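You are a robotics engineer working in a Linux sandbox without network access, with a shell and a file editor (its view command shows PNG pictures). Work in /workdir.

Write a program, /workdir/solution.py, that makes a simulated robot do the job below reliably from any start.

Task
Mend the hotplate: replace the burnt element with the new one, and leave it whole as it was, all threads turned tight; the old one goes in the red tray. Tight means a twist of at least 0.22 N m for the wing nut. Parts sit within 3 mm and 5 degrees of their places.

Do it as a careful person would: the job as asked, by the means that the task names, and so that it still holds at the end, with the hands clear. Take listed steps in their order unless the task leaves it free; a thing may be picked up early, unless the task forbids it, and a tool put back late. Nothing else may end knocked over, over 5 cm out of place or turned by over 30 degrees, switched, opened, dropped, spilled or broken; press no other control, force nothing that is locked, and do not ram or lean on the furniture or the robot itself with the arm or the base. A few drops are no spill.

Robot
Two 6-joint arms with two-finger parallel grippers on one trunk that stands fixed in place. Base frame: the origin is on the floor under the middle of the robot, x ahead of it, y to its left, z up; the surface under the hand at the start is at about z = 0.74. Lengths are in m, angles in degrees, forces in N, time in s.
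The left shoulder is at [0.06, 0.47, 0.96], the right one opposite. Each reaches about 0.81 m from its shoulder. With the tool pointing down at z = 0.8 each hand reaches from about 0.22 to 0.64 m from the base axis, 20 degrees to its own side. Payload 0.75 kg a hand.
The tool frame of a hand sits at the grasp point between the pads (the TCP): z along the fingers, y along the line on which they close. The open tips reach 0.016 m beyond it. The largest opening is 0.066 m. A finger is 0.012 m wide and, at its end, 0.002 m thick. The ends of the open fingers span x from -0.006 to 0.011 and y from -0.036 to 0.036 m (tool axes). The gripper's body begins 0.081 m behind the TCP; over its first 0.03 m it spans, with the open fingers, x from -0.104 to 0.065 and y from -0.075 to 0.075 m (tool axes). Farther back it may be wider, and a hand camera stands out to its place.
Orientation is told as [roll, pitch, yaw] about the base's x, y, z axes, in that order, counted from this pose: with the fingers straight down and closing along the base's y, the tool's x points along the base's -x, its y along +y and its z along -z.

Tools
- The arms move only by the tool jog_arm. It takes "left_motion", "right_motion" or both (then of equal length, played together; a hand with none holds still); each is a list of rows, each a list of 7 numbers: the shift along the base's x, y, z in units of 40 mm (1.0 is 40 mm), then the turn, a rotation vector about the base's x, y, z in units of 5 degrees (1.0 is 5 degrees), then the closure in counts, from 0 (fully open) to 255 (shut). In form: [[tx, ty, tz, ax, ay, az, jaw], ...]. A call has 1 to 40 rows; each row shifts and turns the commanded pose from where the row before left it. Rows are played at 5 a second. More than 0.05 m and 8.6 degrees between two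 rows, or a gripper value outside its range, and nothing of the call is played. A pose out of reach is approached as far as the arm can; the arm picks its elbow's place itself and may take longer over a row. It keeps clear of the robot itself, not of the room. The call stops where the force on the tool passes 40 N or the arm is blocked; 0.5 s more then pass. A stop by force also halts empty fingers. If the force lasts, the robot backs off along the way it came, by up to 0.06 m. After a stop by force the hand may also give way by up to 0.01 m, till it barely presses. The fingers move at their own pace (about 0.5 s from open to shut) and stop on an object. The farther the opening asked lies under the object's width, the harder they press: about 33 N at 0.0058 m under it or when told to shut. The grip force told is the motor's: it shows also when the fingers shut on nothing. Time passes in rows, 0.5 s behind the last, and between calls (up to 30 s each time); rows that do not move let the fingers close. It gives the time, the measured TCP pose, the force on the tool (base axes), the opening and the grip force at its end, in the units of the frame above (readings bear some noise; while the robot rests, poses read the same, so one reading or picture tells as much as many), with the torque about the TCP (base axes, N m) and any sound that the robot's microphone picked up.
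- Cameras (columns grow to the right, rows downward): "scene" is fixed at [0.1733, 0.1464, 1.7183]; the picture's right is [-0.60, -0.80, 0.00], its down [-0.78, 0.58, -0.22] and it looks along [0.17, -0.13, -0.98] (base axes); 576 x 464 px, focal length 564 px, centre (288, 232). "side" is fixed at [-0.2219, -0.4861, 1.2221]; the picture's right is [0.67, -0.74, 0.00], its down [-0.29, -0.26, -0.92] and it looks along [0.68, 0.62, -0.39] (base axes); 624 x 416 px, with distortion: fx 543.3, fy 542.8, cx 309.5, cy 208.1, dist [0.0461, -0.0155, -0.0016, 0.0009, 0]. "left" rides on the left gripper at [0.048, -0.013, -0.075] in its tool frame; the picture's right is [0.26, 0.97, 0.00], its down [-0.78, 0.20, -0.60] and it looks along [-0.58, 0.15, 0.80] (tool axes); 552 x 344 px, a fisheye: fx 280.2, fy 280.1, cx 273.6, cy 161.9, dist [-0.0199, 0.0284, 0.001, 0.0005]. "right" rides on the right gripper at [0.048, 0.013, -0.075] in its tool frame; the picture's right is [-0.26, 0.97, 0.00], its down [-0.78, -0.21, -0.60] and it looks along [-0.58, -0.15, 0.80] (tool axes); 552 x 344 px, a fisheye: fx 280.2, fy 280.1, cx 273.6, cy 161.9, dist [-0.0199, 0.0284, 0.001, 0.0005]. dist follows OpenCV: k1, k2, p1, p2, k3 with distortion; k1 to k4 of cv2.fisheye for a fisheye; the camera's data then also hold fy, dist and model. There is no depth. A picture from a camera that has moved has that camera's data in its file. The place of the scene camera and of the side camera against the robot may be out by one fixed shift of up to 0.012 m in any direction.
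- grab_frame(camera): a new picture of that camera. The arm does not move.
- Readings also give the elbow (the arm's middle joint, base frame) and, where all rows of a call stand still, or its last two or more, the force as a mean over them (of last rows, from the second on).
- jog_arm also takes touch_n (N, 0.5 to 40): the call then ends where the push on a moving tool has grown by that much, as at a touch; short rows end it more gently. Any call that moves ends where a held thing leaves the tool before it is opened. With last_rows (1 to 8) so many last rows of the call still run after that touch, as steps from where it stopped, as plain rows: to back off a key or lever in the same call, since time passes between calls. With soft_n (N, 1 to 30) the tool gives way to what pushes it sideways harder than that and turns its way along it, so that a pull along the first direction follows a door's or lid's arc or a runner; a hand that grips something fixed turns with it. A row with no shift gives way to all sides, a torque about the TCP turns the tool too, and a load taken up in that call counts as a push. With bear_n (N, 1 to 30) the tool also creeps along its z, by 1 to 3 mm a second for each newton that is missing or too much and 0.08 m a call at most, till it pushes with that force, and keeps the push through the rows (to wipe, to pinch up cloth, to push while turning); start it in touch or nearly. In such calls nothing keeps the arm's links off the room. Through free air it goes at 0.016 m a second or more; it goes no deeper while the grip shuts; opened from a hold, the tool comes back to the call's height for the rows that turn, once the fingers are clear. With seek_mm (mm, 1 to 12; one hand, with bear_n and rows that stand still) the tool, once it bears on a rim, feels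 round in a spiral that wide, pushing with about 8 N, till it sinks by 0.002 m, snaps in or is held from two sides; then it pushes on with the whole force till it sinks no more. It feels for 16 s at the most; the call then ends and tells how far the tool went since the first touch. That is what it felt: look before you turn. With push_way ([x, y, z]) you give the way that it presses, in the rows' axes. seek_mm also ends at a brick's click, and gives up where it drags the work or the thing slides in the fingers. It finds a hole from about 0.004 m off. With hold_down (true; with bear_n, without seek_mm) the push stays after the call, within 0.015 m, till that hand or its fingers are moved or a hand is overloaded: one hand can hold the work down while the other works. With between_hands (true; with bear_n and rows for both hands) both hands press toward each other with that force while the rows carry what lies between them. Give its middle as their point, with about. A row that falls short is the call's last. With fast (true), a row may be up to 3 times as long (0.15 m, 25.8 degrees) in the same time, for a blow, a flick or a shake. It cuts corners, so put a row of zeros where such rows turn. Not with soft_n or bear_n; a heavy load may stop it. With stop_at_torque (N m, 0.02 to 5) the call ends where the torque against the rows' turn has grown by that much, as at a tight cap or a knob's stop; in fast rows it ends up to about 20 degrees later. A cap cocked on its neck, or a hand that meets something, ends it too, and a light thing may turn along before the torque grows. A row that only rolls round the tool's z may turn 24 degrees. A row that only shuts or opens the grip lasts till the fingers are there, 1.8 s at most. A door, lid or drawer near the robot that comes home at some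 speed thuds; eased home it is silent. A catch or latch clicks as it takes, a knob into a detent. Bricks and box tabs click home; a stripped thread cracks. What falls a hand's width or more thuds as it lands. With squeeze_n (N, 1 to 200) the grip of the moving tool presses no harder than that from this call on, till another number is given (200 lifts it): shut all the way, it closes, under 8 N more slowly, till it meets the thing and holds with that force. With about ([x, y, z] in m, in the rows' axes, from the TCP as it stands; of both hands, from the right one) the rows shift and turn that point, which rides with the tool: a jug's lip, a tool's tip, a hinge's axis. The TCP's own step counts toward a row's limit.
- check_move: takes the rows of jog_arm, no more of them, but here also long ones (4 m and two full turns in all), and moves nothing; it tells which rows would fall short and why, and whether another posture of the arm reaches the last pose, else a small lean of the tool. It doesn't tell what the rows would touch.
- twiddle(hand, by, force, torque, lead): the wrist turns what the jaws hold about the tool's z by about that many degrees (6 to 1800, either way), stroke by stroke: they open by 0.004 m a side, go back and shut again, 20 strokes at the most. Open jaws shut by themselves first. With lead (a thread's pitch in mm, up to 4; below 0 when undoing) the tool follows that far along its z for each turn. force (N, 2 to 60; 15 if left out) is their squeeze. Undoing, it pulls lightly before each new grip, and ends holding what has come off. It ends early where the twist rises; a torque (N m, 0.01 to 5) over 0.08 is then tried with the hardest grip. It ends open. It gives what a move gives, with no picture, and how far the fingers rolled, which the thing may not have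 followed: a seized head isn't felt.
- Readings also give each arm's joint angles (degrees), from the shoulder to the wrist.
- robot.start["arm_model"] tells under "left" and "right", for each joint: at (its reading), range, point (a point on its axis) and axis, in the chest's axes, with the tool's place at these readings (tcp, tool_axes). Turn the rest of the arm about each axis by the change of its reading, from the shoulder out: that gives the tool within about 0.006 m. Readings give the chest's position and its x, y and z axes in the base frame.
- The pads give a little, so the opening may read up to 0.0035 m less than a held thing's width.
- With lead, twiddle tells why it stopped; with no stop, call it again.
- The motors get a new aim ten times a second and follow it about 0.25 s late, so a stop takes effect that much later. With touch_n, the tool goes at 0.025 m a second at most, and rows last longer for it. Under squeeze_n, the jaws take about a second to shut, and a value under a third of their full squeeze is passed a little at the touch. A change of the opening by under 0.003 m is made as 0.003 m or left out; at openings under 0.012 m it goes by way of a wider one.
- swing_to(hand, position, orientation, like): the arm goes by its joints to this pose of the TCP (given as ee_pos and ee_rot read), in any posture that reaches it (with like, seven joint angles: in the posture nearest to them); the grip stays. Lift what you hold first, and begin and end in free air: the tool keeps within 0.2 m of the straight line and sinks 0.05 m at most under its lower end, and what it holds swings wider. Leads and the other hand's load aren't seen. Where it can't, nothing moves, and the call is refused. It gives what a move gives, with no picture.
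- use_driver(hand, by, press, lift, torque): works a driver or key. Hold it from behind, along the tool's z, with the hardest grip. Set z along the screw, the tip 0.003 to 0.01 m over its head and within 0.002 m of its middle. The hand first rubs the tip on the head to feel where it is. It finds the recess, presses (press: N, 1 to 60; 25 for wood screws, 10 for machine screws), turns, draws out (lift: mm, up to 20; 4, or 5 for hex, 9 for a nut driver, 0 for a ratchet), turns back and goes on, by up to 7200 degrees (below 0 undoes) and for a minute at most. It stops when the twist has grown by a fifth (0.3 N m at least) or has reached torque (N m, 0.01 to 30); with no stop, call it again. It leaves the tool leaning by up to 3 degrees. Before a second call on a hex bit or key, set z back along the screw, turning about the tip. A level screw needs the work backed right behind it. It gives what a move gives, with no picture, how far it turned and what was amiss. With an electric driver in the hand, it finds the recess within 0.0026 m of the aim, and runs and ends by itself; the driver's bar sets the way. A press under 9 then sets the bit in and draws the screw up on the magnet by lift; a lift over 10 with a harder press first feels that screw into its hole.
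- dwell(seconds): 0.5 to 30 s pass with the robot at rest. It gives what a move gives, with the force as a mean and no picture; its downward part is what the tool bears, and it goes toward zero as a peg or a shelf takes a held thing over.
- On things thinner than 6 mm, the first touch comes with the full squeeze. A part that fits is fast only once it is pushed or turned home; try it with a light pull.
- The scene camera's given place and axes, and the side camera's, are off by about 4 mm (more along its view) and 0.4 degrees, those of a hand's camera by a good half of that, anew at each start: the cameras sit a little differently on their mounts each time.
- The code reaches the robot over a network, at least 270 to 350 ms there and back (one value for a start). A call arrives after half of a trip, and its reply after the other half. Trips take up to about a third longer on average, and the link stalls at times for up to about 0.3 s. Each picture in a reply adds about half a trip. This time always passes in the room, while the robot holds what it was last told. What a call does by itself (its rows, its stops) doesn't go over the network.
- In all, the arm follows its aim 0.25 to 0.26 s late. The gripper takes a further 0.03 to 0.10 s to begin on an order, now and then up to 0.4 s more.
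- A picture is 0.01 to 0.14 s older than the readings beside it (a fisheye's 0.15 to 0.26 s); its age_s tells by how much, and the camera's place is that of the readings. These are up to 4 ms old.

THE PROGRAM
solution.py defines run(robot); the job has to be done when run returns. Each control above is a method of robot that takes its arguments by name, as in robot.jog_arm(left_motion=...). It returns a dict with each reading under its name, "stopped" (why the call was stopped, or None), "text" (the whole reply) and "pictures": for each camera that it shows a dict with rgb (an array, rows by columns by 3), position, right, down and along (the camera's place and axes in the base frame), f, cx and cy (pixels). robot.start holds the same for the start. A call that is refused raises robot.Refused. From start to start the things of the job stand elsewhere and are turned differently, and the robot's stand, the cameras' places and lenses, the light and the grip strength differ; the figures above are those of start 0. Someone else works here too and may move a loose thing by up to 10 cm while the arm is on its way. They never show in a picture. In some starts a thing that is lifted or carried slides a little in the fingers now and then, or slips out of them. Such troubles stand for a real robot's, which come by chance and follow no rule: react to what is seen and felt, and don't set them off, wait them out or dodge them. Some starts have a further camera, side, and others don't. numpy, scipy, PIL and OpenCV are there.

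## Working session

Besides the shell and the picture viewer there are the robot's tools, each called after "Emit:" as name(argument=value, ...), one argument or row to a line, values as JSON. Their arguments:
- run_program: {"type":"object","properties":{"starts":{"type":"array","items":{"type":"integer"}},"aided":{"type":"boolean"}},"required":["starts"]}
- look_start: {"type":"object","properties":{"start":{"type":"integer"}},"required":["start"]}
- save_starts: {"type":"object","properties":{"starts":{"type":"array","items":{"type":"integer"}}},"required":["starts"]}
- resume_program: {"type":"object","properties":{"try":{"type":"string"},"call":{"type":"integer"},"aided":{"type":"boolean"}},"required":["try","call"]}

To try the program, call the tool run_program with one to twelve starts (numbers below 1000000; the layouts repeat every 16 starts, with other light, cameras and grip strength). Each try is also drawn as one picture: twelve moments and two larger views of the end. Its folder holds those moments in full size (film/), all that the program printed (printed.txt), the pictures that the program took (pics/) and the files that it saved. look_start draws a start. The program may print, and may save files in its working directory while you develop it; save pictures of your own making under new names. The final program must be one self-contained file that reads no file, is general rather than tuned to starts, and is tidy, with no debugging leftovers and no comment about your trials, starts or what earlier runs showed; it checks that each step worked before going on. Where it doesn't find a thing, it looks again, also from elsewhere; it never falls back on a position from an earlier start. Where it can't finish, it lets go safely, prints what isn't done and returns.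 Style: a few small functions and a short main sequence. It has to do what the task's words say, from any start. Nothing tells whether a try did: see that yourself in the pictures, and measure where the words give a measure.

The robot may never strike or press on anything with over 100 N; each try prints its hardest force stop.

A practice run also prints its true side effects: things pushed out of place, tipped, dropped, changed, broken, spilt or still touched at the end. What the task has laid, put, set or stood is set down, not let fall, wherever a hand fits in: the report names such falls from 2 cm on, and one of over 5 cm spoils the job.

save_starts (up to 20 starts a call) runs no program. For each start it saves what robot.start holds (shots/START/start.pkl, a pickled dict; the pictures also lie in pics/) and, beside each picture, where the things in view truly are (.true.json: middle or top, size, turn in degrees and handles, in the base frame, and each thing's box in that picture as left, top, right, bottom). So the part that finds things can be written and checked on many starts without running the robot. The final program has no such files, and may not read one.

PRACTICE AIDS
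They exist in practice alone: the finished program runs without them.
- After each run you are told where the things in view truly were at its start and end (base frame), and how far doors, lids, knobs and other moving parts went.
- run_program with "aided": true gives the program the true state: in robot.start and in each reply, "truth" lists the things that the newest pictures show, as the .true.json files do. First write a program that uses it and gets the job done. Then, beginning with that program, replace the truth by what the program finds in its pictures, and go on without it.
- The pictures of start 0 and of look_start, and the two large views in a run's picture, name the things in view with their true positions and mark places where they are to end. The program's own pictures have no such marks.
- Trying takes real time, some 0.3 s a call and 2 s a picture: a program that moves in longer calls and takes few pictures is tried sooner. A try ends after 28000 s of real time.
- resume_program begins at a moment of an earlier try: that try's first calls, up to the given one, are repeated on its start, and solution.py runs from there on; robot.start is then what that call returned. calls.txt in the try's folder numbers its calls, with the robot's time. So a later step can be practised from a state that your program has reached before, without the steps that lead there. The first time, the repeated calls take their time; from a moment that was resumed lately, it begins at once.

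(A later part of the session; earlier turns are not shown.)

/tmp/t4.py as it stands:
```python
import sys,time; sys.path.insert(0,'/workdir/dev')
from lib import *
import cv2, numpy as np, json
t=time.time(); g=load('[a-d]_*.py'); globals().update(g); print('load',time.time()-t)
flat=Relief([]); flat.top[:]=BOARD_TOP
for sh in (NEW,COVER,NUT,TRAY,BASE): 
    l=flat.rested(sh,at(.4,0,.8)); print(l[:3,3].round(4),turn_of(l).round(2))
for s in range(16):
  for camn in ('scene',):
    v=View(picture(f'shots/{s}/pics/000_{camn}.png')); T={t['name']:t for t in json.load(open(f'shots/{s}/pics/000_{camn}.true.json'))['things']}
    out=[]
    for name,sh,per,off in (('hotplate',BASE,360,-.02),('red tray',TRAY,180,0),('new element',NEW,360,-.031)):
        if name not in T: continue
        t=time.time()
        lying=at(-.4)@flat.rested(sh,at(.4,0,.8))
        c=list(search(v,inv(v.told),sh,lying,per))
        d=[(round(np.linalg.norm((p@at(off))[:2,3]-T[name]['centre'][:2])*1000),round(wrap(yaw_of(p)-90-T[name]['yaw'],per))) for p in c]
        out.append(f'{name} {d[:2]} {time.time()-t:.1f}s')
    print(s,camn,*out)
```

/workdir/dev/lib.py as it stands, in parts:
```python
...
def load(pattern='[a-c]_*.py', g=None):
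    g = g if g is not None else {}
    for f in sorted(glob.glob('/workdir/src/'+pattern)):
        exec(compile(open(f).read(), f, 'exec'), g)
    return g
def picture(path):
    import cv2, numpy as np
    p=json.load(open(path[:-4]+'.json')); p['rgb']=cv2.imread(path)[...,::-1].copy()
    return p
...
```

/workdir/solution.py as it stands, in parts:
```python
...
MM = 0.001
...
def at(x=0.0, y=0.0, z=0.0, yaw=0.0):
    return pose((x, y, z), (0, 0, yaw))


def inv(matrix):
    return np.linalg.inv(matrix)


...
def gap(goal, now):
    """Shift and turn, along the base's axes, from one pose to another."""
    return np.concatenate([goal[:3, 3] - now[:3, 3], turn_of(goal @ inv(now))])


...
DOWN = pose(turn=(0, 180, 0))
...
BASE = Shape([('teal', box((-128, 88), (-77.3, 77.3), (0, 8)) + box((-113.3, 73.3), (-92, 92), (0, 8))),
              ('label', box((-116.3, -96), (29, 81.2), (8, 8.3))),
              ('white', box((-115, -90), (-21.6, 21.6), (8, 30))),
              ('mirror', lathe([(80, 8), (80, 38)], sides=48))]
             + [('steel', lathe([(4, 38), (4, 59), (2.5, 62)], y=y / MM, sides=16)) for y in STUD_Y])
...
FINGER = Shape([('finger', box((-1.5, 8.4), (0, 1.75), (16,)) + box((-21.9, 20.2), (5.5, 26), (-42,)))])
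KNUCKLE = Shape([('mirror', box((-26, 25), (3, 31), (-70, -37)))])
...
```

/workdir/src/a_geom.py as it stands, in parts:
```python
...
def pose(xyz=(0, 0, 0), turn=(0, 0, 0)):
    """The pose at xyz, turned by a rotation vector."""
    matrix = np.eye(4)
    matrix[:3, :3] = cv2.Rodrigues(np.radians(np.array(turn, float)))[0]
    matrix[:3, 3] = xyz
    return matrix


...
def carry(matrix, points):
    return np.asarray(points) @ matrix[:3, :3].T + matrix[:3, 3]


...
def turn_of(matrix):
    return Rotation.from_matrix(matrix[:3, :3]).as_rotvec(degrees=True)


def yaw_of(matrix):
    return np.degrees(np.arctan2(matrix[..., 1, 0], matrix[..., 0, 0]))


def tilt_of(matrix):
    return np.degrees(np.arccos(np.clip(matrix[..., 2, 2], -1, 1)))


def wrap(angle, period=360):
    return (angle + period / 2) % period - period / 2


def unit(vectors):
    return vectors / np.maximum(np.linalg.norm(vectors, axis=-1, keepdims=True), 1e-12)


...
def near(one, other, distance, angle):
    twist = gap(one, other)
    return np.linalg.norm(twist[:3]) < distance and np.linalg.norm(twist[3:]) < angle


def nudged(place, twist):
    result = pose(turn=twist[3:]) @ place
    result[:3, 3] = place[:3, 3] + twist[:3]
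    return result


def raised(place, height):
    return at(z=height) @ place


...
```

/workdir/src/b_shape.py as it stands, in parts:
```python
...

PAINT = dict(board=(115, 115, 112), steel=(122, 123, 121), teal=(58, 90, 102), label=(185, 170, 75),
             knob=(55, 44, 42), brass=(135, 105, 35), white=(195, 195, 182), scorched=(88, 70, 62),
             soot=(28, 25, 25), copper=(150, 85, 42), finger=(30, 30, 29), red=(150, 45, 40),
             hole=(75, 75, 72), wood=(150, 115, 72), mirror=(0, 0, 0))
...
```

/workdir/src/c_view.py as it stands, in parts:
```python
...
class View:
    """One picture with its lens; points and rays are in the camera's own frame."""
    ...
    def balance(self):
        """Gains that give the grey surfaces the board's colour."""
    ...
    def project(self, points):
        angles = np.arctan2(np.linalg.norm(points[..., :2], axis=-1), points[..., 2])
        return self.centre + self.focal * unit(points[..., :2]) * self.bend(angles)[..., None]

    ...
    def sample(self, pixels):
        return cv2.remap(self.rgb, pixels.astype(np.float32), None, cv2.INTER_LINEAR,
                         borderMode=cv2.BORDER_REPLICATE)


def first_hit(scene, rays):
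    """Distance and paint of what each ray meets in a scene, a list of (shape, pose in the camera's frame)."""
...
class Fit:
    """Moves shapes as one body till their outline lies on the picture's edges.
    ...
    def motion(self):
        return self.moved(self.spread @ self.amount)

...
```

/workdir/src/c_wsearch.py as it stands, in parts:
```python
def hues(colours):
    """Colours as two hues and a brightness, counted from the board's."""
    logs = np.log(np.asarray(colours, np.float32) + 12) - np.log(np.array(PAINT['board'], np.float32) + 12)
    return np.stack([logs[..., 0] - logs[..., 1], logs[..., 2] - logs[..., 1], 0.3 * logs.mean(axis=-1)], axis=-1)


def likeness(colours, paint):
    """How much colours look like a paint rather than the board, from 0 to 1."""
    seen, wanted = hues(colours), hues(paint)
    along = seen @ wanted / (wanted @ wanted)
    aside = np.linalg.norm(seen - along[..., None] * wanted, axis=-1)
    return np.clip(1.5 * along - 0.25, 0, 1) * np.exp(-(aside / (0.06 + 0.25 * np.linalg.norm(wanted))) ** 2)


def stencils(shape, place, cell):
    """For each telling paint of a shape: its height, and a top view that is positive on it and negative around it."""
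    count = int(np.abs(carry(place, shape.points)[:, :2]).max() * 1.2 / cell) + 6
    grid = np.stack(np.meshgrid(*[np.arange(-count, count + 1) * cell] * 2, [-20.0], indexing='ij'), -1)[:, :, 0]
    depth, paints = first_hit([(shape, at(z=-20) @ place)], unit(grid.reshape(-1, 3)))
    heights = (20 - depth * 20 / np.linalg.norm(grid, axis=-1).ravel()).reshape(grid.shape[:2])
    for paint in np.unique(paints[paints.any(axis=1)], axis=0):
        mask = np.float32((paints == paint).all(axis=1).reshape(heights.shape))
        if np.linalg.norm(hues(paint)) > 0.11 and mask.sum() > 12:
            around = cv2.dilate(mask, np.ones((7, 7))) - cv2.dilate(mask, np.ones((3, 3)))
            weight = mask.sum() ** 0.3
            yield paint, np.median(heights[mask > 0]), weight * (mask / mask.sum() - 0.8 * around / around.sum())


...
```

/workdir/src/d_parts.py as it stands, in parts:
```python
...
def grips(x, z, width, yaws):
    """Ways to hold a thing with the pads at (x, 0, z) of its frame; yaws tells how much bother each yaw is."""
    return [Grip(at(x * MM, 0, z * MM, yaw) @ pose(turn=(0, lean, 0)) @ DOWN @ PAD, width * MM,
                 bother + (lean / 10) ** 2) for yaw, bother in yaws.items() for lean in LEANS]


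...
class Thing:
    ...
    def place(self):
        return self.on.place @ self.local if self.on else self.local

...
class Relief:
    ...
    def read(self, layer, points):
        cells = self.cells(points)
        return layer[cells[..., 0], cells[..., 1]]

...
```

```bash
cd /workdir && python3 - <<'E'
s=open('src/c_wsearch.py').read()
s=s.replace("first_hit([(shape, at(z=-20) @ place)]","first_hit([(shape, at(z=-20 - place[2, 3]) @ place)]").replace("heights = (20 - depth","heights = (20 + place[2, 3] - depth")
open('src/c_wsearch.py','w').write(s)
E
cat > /tmp/t5.py <<'E'
import sys,time; sys.path.insert(0,'/workdir/dev')
from lib import *
import cv2, numpy as np, json
g=load('[a-d]_*.py'); globals().update(g); np.set_printoptions(precision=2,suppress=True,linewidth=200)
print({k:hues(PAINT[k]) for k in ('teal','label','red','knob','brass','scorched','copper','white')})
for s in range(16):
    v=View(picture(f'shots/{s}/pics/000_scene.png')); T={t['name']:t for t in json.load(open(f'shots/{s}/pics/000_scene.true.json'))['things']}
    c=T['repair board']['centre']; H=at(c[0]+.04,c[1],.752); cam=inv(v.told)
    f=Fit(v,[(BASE,cam@H)],[],cam@H,[.01,.01,.001,.1,.1,1],(12,8,4,2)); cam=f.motion@cam
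    pts=np.array([(-105,-55,8),(-106,33,8),(-60,-300,4),(0,0,72),(-102,0,52),(-170,0,0),(0,150,0)])*MM
    pts[2,1]=-.367
    col=v.sample(v.project(carry(cam@H,pts))[None])[0]
    print(s,round(f.share,2),*[hues(c) for c in col],v.balance())
E
python3 /tmp/t5.py
```

```text
{'teal': array([-0.38,  0.14, -0.09], dtype=float32), 'label': array([ 0.08, -0.71,  0.04], dtype=float32), 'red': array([ 1.04, -0.07, -0.14], dtype=float32), 'knob': array([ 0.18, -0.01, -0.23], dtype=float32), 'brass': array([ 0.23, -0.89, -0.09], dtype=float32), 'scorched': array([ 0.2 , -0.08, -0.12], dtype=float32), 'copper': array([ 0.51, -0.56, -0.09], dtype=float32), 'white': array([ 0.  , -0.04,  0.14], dtype=float32)}
0 0.6 [-0.21  0.08  0.02] [ 0.09 -0.59  0.1 ] [-0.01 -0.03 -0.19] [ 0.11 -0.04 -0.15] [ 0.12 -0.07 -0.04] [ 0.01 -0.01 -0.01] [-0.01 -0.02  0.03] [1.12 1.12 1.09]
1 0.56 [-0.24  0.07  0.02] [ 0.09 -0.6   0.12] [ 0.81 -0.08 -0.03] [ 0.11 -0.08 -0.17] [ 0.12 -0.09 -0.02] [-0.02 -0.04 -0.01] [-0.01 -0.03  0.03] [1.05 1.04 1.04]
2 0.78 [-0.19  0.06  0.02] [ 0.08 -0.57  0.14] [ 0.77 -0.1  -0.03] [ 0.13 -0.06 -0.16] [ 0.12 -0.09 -0.03] [ 0.01 -0.04 -0.02] [-0.01 -0.05  0.04] [1.05 1.05 1.05]
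3 0.8 [-0.23  0.08  0.02] [ 0.08 -0.6   0.14] [ 0.78 -0.11 -0.03] [ 0.1  -0.1  -0.19] [ 0.12 -0.08 -0.01] [-0.01 -0.02  0.02] [-0.02 -0.05  0.04] [1.06 1.06 1.04]
4 0.52 [-0.18  0.07  0.  ] [ 0.1  -0.57  0.1 ] [ 0.79 -0.09 -0.1 ] [ 0.05  0.01 -0.03] [ 0.12 -0.09 -0.06] [ 0.01 -0.02 -0.02] [-0.   -0.02  0.08] [1.05 1.05 1.06]
5 0.83 [-0.2   0.07  0.  ] [ 0.09 -0.55  0.11] [ 0.74 -0.17 -0.1 ] [ 0.12 -0.03 -0.14] [ 0.11 -0.1  -0.06] [-0.01 -0.05  0.04] [-0.01 -0.03  0.08] [1.02 1.02 1.02]
6 0.65 [-0.2   0.06  0.05] [ 0.09 -0.56  0.16] [ 0.02 -0.   -0.13] [ 0.09 -0.08 -0.15] [ 0.12 -0.09 -0.02] [-0.01 -0.05  0.04] [-0.02 -0.06  0.02] [1.05 1.04 1.04]
7 0.58 [-0.21  0.08 -0.01] [ 0.06 -0.49  0.12] [ 0.76 -0.11 -0.03] [ 0.15 -0.12 -0.27] [ 0.13 -0.09 -0.05] [-0.01 -0.05 -0.02] [-0.   -0.04  0.02] [1.05 1.06 1.06]
8 0.88 [-0.21  0.12 -0.03] [ 0.09 -0.59  0.1 ] [ 0.79 -0.09 -0.08] [ 0.14 -0.05 -0.22] [ 0.13 -0.04 -0.07] [ 0.01  0.   -0.  ] [-0.01 -0.02 -0.04] [1.06 1.05 1.05]
9 0.75 [-0.21  0.07  0.01] [ 0.16 -0.66 -0.1 ] [ 0.83 -0.13 -0.11] [ 0.11 -0.11 -0.19] [ 0.16 -0.11 -0.06] [ 0.01 -0.05  0.03] [ 0.   -0.04  0.03] [1.06 1.07 1.06]
10 0.6 [-0.19  0.07  0.01] [ 0.01  0.01 -0.1 ] [ 0.28 -0.04 -0.11] [ 0.1  -0.06 -0.13] [ 0.13 -0.1  -0.07] [ 0.01 -0.05  0.03] [-0.   -0.02 -0.28] [1.03 1.05 1.04]
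11 0.81 [-0.21  0.07  0.01] [ 0.08 -0.4   0.05] [ 0.73 -0.1  -0.01] [ 0.11 -0.11 -0.19] [ 0.13 -0.11 -0.05] [-0.02 -0.06  0.  ] [-0.02 -0.05  0.06] [1.05 1.04 1.04]
12 0.84 [-0.21  0.06  0.02] [ 0.09 -0.57  0.13] [ 0.77 -0.19 -0.16] [ 0.12 -0.05 -0.18] [ 0.13 -0.08 -0.03] [-0.02 -0.05  0.04] [-0.03 -0.07 -0.02] [1.02 1.02 1.02]
13 0.61 [0.01 0.02 0.08] [ 0.12 -0.31 -0.02] [ 0.64 -0.06  0.03] [ 0.04 -0.03 -0.09] [ 0.13 -0.09 -0.  ] [ 0.02 -0.02  0.02] [-0.   -0.05  0.07] [1.   1.01 1.  ]
14 0.83 [-0.15  0.05  0.12] [ 0.08 -0.52  0.2 ] [ 0.74 -0.12  0.  ] [ 0.04 -0.    0.07] [ 0.12 -0.09  0.03] [-0.   -0.05  0.08] [-0.01 -0.04  0.11] [1.04 1.04 1.03]
15 0.84 [-0.2   0.07  0.02] [ 0.09 -0.58  0.13] [ 0.    0.01 -0.03] [ 0.11 -0.11 -0.24] [ 0.13 -0.09 -0.03] [ 0.01 -0.04  0.03] [-0.   -0.04  0.01] [1.04 1.06 1.06]
```

```bash
cd /workdir && python3 - <<'E'
s=open('src/c_wsearch.py').read()
s=s.replace("aside = np.linalg.norm(seen - along[..., None] * wanted, axis=-1)","aside = np.linalg.norm((seen - along[..., None] * wanted) * (1, 1, 0.4), axis=-1)")
s=s.replace("np.clip(1.5 * along - 0.25, 0, 1)","np.clip(2 * along - 0.3, 0, 1)").replace("> 0.11 and","> 0.1 and")
open('src/c_wsearch.py','w').write(s)
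s=open('src/b_shape.py').read()
s=s.replace("teal=(58, 90, 102)","teal=(68, 97, 108)")
open('src/b_shape.py','w').write(s)
E
cat > src/e_hand.py <<'E'


# ---------------------------------------------------------------- one arm

JOINTS = [0, 1, 3, 4, 5, 6]
STIFFNESS = np.radians([160, 250, 500, 90, 110, 10])  # N m for each degree that a joint lags
ROW = np.array([0.04] * 3 + [5] * 3)
FULL_WIDTH = 0.066
REACH = 0.588  # of the wrist from the shoulder, short of a straight elbow


class Trouble(Exception):
    """A step did not work out."""


class Arm:
    """The geometry of one arm."""

    def __init__(self, start, side):
        model = start['arm_model'][side]
        chest = pose(start['chest position'])
        chest[:3, :3] = np.transpose(start['chest axes'])
        self.zero, self.limits = np.array(model['at'])[JOINTS], np.array(model['range'])[JOINTS]
        self.axes = unit(np.array(model['axis'])[JOINTS] @ chest[:3, :3].T)
        self.points = carry(chest, np.array(model['point'])[JOINTS])
        self.rest = told_pose(start, side)
        self.shoulder, self.wrist_in_tool = self.points[1], np.append(carry(inv(self.rest), self.points[4]), 1)
        self.roll_sign = np.sign(self.axes[5] @ self.rest[:3, 2])

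    def chain(self, joints):
        """Tool pose at these joint angles, and how it shifts and turns for each degree of each joint."""
        link, axes, points = np.eye(4), [], []
        for axis, point, angle in zip(self.axes, self.points, joints - self.zero):
            axes.append(link[:3, :3] @ axis)
            points.append(carry(link, point))
            link = link @ pose(point, axis * angle) @ pose(-point)
        tool = link @ self.rest
        return tool, np.vstack([np.radians(np.cross(axes, tool[:3, 3] - points)).T, np.transpose(axes)])

    def wrist(self, tool):
        """Where the wrist is, seen from the shoulder."""
        return (tool @ self.wrist_in_tool)[..., :3] - self.shoulder

    def bearing(self, tool):
        wrist = self.wrist(tool)
        return np.degrees(np.arctan2(wrist[..., 1], wrist[..., 0]))

    def solve(self, tool):
        """Joint angles for a tool pose, with the elbow up and the wrist not flipped."""
        waist = self.zero[0] + wrap(self.bearing(tool) - self.bearing(self.rest)) * self.axes[0, 2]
        joints = np.array([waist, 25, 85, 0, 70, 0])
        joints[5] = turn_of(inv(self.chain(joints)[0]) @ tool)[2] * self.roll_sign
        for _ in range(20):
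            now, slope = self.chain(joints)
            miss = gap(tool, now)
            if np.abs(miss / ROW).max() < 2e-4:
                joints[5] = wrap(joints[5])
                return joints
            step = np.linalg.lstsq(slope, miss, rcond=None)[0]
            joints += step * min(1, 35 / np.abs(step).max())
        raise Trouble('a pose is out of reach')

    def slope(self, tool):
        return self.chain(self.solve(tool))[1]

    def lag(self, tool, way):
        """How far each joint comes to rest behind its command when it moves this way (-1, 0 or 1)."""
        reach = np.linalg.norm((tool[:3, 3] - self.shoulder)[:2])
        return np.array([0, -3.1 * reach, -0.2, 0, 0, 0]) + way * np.array([0.08, 2.1 * reach, 0.3, 0.12, 0.2, 0.15])

    def line(self, start, goal, pace):
        """Poses along a straight line; the wrist rolls the way that its range allows."""
        spin = (self.solve(goal)[5] - self.solve(start)[5]) * self.roll_sign
        spin += wrap(turn_of(inv(start) @ goal)[2] - spin)
        twist = gap(goal @ at(yaw=-spin), start)
        count = np.ceil(max(np.linalg.norm(twist[:3]) / pace, (np.linalg.norm(twist[3:]) + abs(spin)) / 8.4, 1))
        return [nudged(start, twist * t) @ at(yaw=spin * t) for t in np.arange(1, count + 1) / count]

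    def facing(self, point, offset):
        """A tool pose, offset from a point, that is turned away from the shoulder and leans only as reach needs."""
        bearing = np.degrees(np.arctan2(*(point - self.shoulder)[1::-1]))
        for lean in range(45):
            tool = at(*point, bearing) @ pose(turn=(0, -lean, 0)) @ DOWN @ offset
            if np.linalg.norm(self.wrist(tool)) < REACH - 3 * MM:
                return tool
        raise Trouble('a place is out of reach')

    def at_height(self, tool, height):
        """A tool pose raised to a height, and drawn in as far as reach needs."""
        tool = raised(tool, max(0, height - tool[2, 3]))
        wrist = self.wrist(tool)
        excess = max(0, np.linalg.norm(wrist[:2]) - np.sqrt(REACH ** 2 - wrist[2] ** 2))
        return at(*-excess * unit(wrist[:2])) @ tool

    def strain(self, tools):
        """How awkward each of some tool poses is for the arm; infinite where it can't work."""
        wrists = self.wrist(tools)
        stretch = np.linalg.norm(wrists + (0, 0, 0.025), axis=-1)
        roll, tilt = wrap(yaw_of(tools @ DOWN) - self.bearing(tools)), tilt_of(tools @ DOWN)
        strain = (np.maximum(stretch - 0.555, 0) / 0.02) ** 2 + (roll / 110) ** 2 + (tilt / 14) ** 2
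        return np.where((stretch < REACH) & (stretch > 0.26) & (np.abs(roll) < 150) & (tilt < 45), strain, np.inf)


def told_pose(reply, side):
    turn = Rotation.from_euler('xyz', reply[f'{side}_ee_rot'], degrees=True).as_rotvec(degrees=True)
    return pose(reply[f'{side}_ee_pos'], turn) @ DOWN


def finger_poses(width):
    return [np.diag([1, side, 1, 1]) @ at(y=width / 2) for side in (1, -1)]


def gripper_points(width):
    """Points on the gripper, in the tool frame."""
    finger = np.vstack([FINGER.sketch[:24], KNUCKLE.sketch[:12]])
    return np.vstack([GRIPPER_BODY.sketch] + [carry(side, finger) for side in finger_poses(width)])


class Hand:
    """An arm with its gripper and camera. Poses given to it are true ones; it corrects its own readings."""

    def __init__(self, robot, side):
        self.robot, self.side, self.reply, self.arm = robot, side, robot.start, Arm(robot.start, side)
        self.place = self.reading = self.command = self.arm.rest
        self.offsets = np.zeros(9)
        self.doubt = np.diag([1.5, 1, 1, 4, 1.5, 1.5, 0.008, 0.008, 0.008]) ** 2
        self.bias, self.jaw = np.zeros(6), 0
        self.mount = self.told_mount = inv(View(robot.start['pictures'][side]).told) @ self.reading
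        self.home = at(0.27, 0.96 * self.arm.shoulder[1], BOARD_TOP + 0.19) @ DOWN
        self.load, self.in_step, self.located = None, False, False

    def __getitem__(self, name):
        return np.array(self.reply[f'{self.side}_{name}'], float)

    def call(self, tool, **arguments):
        try:
            self.reply = getattr(self.robot, tool)(**arguments)
        except self.robot.Refused as refusal:
            self.in_step = False
            raise Trouble(f'{tool} was refused: {refusal}') from refusal
        self.take_reading(told_pose(self.reply, self.side))

    def error_slope(self, tool):
        """How the true pose differs from the reading: by an offset in each joint, and by a shift."""
        return np.hstack([self.arm.slope(tool), np.eye(6)[:, :3]])

    def take_reading(self, reading):
        self.reading, self.place = reading, nudged(reading, self.error_slope(reading) @ self.offsets)

    def reading_for(self, goal):
        """What the pose will read when the tool is truly at goal."""
        reading = goal
        for _ in range(2):
            reading = nudged(goal, -self.error_slope(reading) @ self.offsets)
        return reading

    def aim(self, reading, way):
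        """The command under which the arm, coming this way, gets to a reading."""
        return nudged(reading, self.arm.slope(reading) @ (self.arm.lag(reading, way) + self.bias))

    def get_in_step(self):
        """Gives the arm a known command again, after a stop; it needs free air."""
        if not self.in_step:
            self.bias = np.zeros(6)
            command = self.aim(self.reading, 0)
            position = command[:3, 3].round(4)
            angles = Rotation.from_matrix((command @ DOWN)[:3, :3]).as_euler('xyz', degrees=True)
            self.call('swing_to', hand=self.side, position=position.tolist(), orientation=angles.tolist(),
                      like=self['joint angles'].tolist())
            self.command, self.in_step = pose(position, turn_of(command)), True

    def play(self, steps, rest=2, **options):
        """Plays rows, each a commanded pose or an opening of the fingers; returns why it was stopped, if it was."""
        rows, commands = [], [self.command]
        for step in [*steps, *[None] * rest]:
            if np.ndim(step) == 0 and step is not None:
                self.jaw = round(255 * (1 - min(step, FULL_WIDTH) / FULL_WIDTH))
            commands.append(pose(step[:3, 3].round(4), turn_of(step)) if np.ndim(step) else commands[-1])
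            rows.append([*(gap(commands[-1], commands[-2]) / ROW).round(6).tolist(), self.jaw])
        for first in range(0, len(rows), 40):
            self.call('jog_arm', **{f'{self.side}_motion': rows[first:first + 40]}, **options)
            self.command = commands[min(first + 40, len(rows))]
            stopped = self.reply['stopped'] or 'out of reach' in self.reply['text'] and 'it fell short'
            if stopped:
                self.command, self.in_step = self.reading, False
            if self.load and self['grip_width'] < 0.6 * self.load.grips[-1].width:
                lost = self.load
                self.let_go(None)
                raise Trouble(f'the {lost.name} slipped out of the fingers')
            if stopped:
                return stopped
        return None

    def let_go(self, onto):
        self.load.set(self.load.place, onto)
        self.load = None

    def go(self, *goals, pace=0.03):
        """Moves along straight lines through true poses."""
        readings = [self.reading] + [self.reading_for(goal) for goal in goals]
        ways = np.clip(np.diff([self.arm.solve(reading) for reading in readings], axis=0) / 0.3, -1, 1)
        commands = [self.command] + [self.aim(*pair) for pair in zip(readings[1:], ways)]
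        stopped = self.play([row for ends in zip(commands, commands[1:]) for row in self.arm.line(*ends, pace)])
        if stopped:
            raise Trouble(f'the {self.side} hand was held up: {stopped}')

    def settle(self, goal, within=0.5 * MM, tries=10):
        """Brings the tool to a nearby goal. The wrist sticks and slips, so the last bit is left to the big joints."""
        for attempt in range(tries):
            miss = gap(goal, self.place)
            aligned = np.linalg.norm(miss[3:]) < (1200 if attempt < 3 else 2000) * within
            if aligned and np.linalg.norm(miss[:3] * (1, 1, 0.4)) < within:
                return
            slope, before = self.arm.slope(self.reading), self.arm.solve(self.reading)
            turns = np.zeros(6)
            if aligned:
                turns[:3] = np.linalg.solve(slope[:3, :3], miss[:3])
                if abs(miss[2]) < within and abs(turns[1]) < 0.15:
                    turns[:3] = np.insert(np.linalg.solve(slope[:2, [0, 2]], miss[:2]), 1, 0)
            else:
                turns = np.linalg.solve(slope, miss)
            way = np.sign(turns) * (np.abs(turns) > 0.025)
            if self.play(self.arm.line(self.command, self.aim(nudged(self.reading, slope @ turns), way), 0.02)):
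                break
            short = turns - wrap(self.arm.solve(self.reading) - before)
            self.bias = np.clip(self.bias + 0.7 * np.abs(way) * np.clip(short, -0.4, 0.4), -1, 1)
        if not near(goal, self.place, 3 * MM, 3):
            self.in_step = False
            raise Trouble(f'the {self.side} hand does not get to its place')

    def force(self, goal, limit, step=3 * MM):
        """Pushes or pulls the tool straight up or down to goal, ever harder up to limit; returns what is left."""
        effort, left = 0.0, (goal - self.place)[2, 3]
        sign = np.sign(left)
        while left * sign > 0 and effort < 1.5 * limit + 6 and -sign * self['contact_force'][2] < limit + 4:
            here, there = (self.reading_for(raised(goal, -left + ahead)) for ahead in (0, sign * step))
            slope = self.arm.slope(there)
            way = np.clip((self.arm.solve(there) - self.arm.solve(here)) / 0.2, -1, 1)
            give = slope @ (np.degrees(slope[2] * sign * effort) / STIFFNESS)
            stopped = self.play(self.arm.line(self.command, nudged(self.aim(there, way), give), 4 * MM))
            gone, left = sign * (left - (goal - self.place)[2, 3]), (goal - self.place)[2, 3]
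            effort = max(0.0, effort + 5 * (1 - gone / (0.6 * step)))
            if stopped:
                break
        return left * sign

    def ease(self):
        """Stops pressing, and stays where it is."""
        self.play(self.arm.line(self.command, self.aim(self.reading, 0), 8 * MM))

    def rolls(self, angle, pace=22, rise=0.0):
        """Rows that roll the wrist alone, counterclockwise from above for a positive angle."""
        count = max(1, np.ceil(abs(angle) / pace))
        return [raised(self.command, rise * t) @ at(yaw=-angle * t) for t in np.arange(1, count + 1) / count]

    def grip(self, width):
        self.play([width], rest=4)
        return float(self['grip_width'])

    def fingers(self, shapes=(FINGER, KNUCKLE)):
        """The fingers, in the camera's frame."""
        return [(shape, self.mount @ side) for shape in shapes for side in finger_poses(float(self['grip_width']))]

    @property
    def camera(self):
        """From the base frame to the camera's."""
        return self.mount @ inv(self.place)

    def picture(self):
        view = View(self.robot.grab_frame(camera=self.side)['pictures'][self.side])
        self.take_reading(view.told @ self.told_mount)
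        return view

    def calibrate(self, view):
        """Finds how the camera sits on its mount from the fingers in its picture."""
        found = Fit(view, self.fingers([FINGER]), self.fingers([KNUCKLE]), self.told_mount,
                    [2 * MM, 2 * MM, 3 * MM, 0.2, 0.2, 0.2], (20, 12, 6, 3, 2, 2))
        if found.share > 0.85:
            self.mount = found.motion @ self.mount
        return found.share > 0.85

    def locate(self, view, landmarks, others, shifts=((0, 0),)):
        """Corrects the readings by things whose places are known; shifts say how far off these may seem to be."""
        camera, pivot = self.camera, pose(self.place[:3, 3])
        root = np.linalg.cholesky(self.doubt + np.diag([0.1] * 3 + [0.2] * 3 + [0.3 * MM] * 3) ** 2)
        spread = -self.error_slope(self.reading) @ root
        lever = landmarks[0].place[:3, 3] - pivot[:3, 3]
        seeming = (spread[:3] + np.radians(np.cross(spread[3:].T, lever)).T)[:2]
        found = best_fit(Fit(view, seen_by(camera, landmarks), self.fingers() + seen_by(camera, others),
                             camera @ pivot, spread, reaches, np.linalg.pinv(seeming) @ shift)
                         for shift in shifts for reaches in (NARROW, WIDE))
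        if found.share > 0.55 and found.count > 60:
            self.offsets = self.offsets + root @ found.amount
            self.doubt = root @ inv(np.eye(9) * 0.9 + found.sureness * 0.1) @ root.T
            self.take_reading(self.reading)
        return found
E
cat >> src/c_view.py <<'E'


NARROW, WIDE = (8, 4, 2, 2), (28, 20, 12, 6, 3, 2)


def best_fit(fits, good=0.7):
    """The best of some fits; it goes no further than the first good one."""
    best = None
    for fit in fits:
        if not best or fit.share * fit.count / (fit.count + 30) > best.share * best.count / (best.count + 30):
            best = fit
        if best.share > good:
            break
    return best


def seen_by(camera, things):
    return [(thing.shape, camera @ thing.place) for thing in things]
E
python3 /tmp/t4.py | tail -16 | cut -c1-170
```

```text
0 scene hotplate [(10, 0), (19, -16)] 1.2s red tray [(5, 0), (128, 88)] 0.4s new element [(7, -2), (292, -114)] 1.0s
1 scene hotplate [(15, 0), (20, -16)] 1.1s red tray [(7, 0), (28, 0)] 0.3s new element [(10, 0), (143, 176)] 0.7s
2 scene hotplate [(16, 0), (15, -16)] 1.0s red tray [(15, 0), (8, 0)] 0.3s new element [(15, 0), (125, -176)] 0.7s
3 scene hotplate [(6, 0), (31, -16)] 1.0s red tray [(12, 0), (32, 0)] 0.3s new element [(7, 0), (131, 120)] 0.7s
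4 scene hotplate [(5, 0), (20, -8)] 1.0s red tray [(7, 0), (29, -12)] 0.3s new element [(5, 0), (135, -176)] 0.7s
5 scene hotplate [(8, 0), (48, 0)] 1.0s red tray [(15, 0), (38, 0)] 0.3s new element [(332, 173), (351, -171)] 0.7s
6 scene hotplate [(6, 0), (21, -16)] 0.8s red tray [(23, 0), (45, 24)] 0.3s new element [(9, 6), (145, -178)] 0.7s
7 scene hotplate [(15, 0), (19, -16)] 0.9s red tray [(16, 0), (36, 0)] 0.3s new element [(14, -4), (142, -180)] 0.7s
8 scene hotplate [(6, 0), (30, -16)] 0.9s red tray [(4, 0), (25, 0)] 0.3s new element [(10, -4), (58, 148)] 0.7s
9 scene hotplate [(9, 0), (17, -16)] 0.9s red tray [(13, 0), (35, 0)] 0.3s new element [(262, -72), (219, -112)] 0.7s
10 scene hotplate [(10, 0), (12, -176)] 0.8s red tray [(10, 0), (33, 0)] 0.3s new element [(322, -93), (340, -61)] 0.6s
11 scene hotplate [(13, 0), (16, -16)] 0.9s red tray [(20, 0), (5, 0)] 0.3s new element [(13, 0), (128, 176)] 0.7s
12 scene hotplate [(6, 0), (33, -16)] 0.9s red tray [(13, 0), (32, 0)] 0.3s new element [(5, -1), (134, 175)] 0.7s
13 scene hotplate [(18, 0), (211, -176)] 0.9s red tray [(17, 0), (30, 0)] 0.3s new element [(15, 0), (70, -144)] 0.7s
14 scene hotplate [(11, 0), (213, 176)] 0.8s red tray [(3, 0), (20, 8)] 0.2s new element [(9, 0), (718, 96)] 0.7s
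15 scene hotplate [(19, 0), (28, -8)] 0.9s red tray [(11, 0), (45, 80)] 0.3s new element [(21, 4), (157, -180)] 0.7s
```

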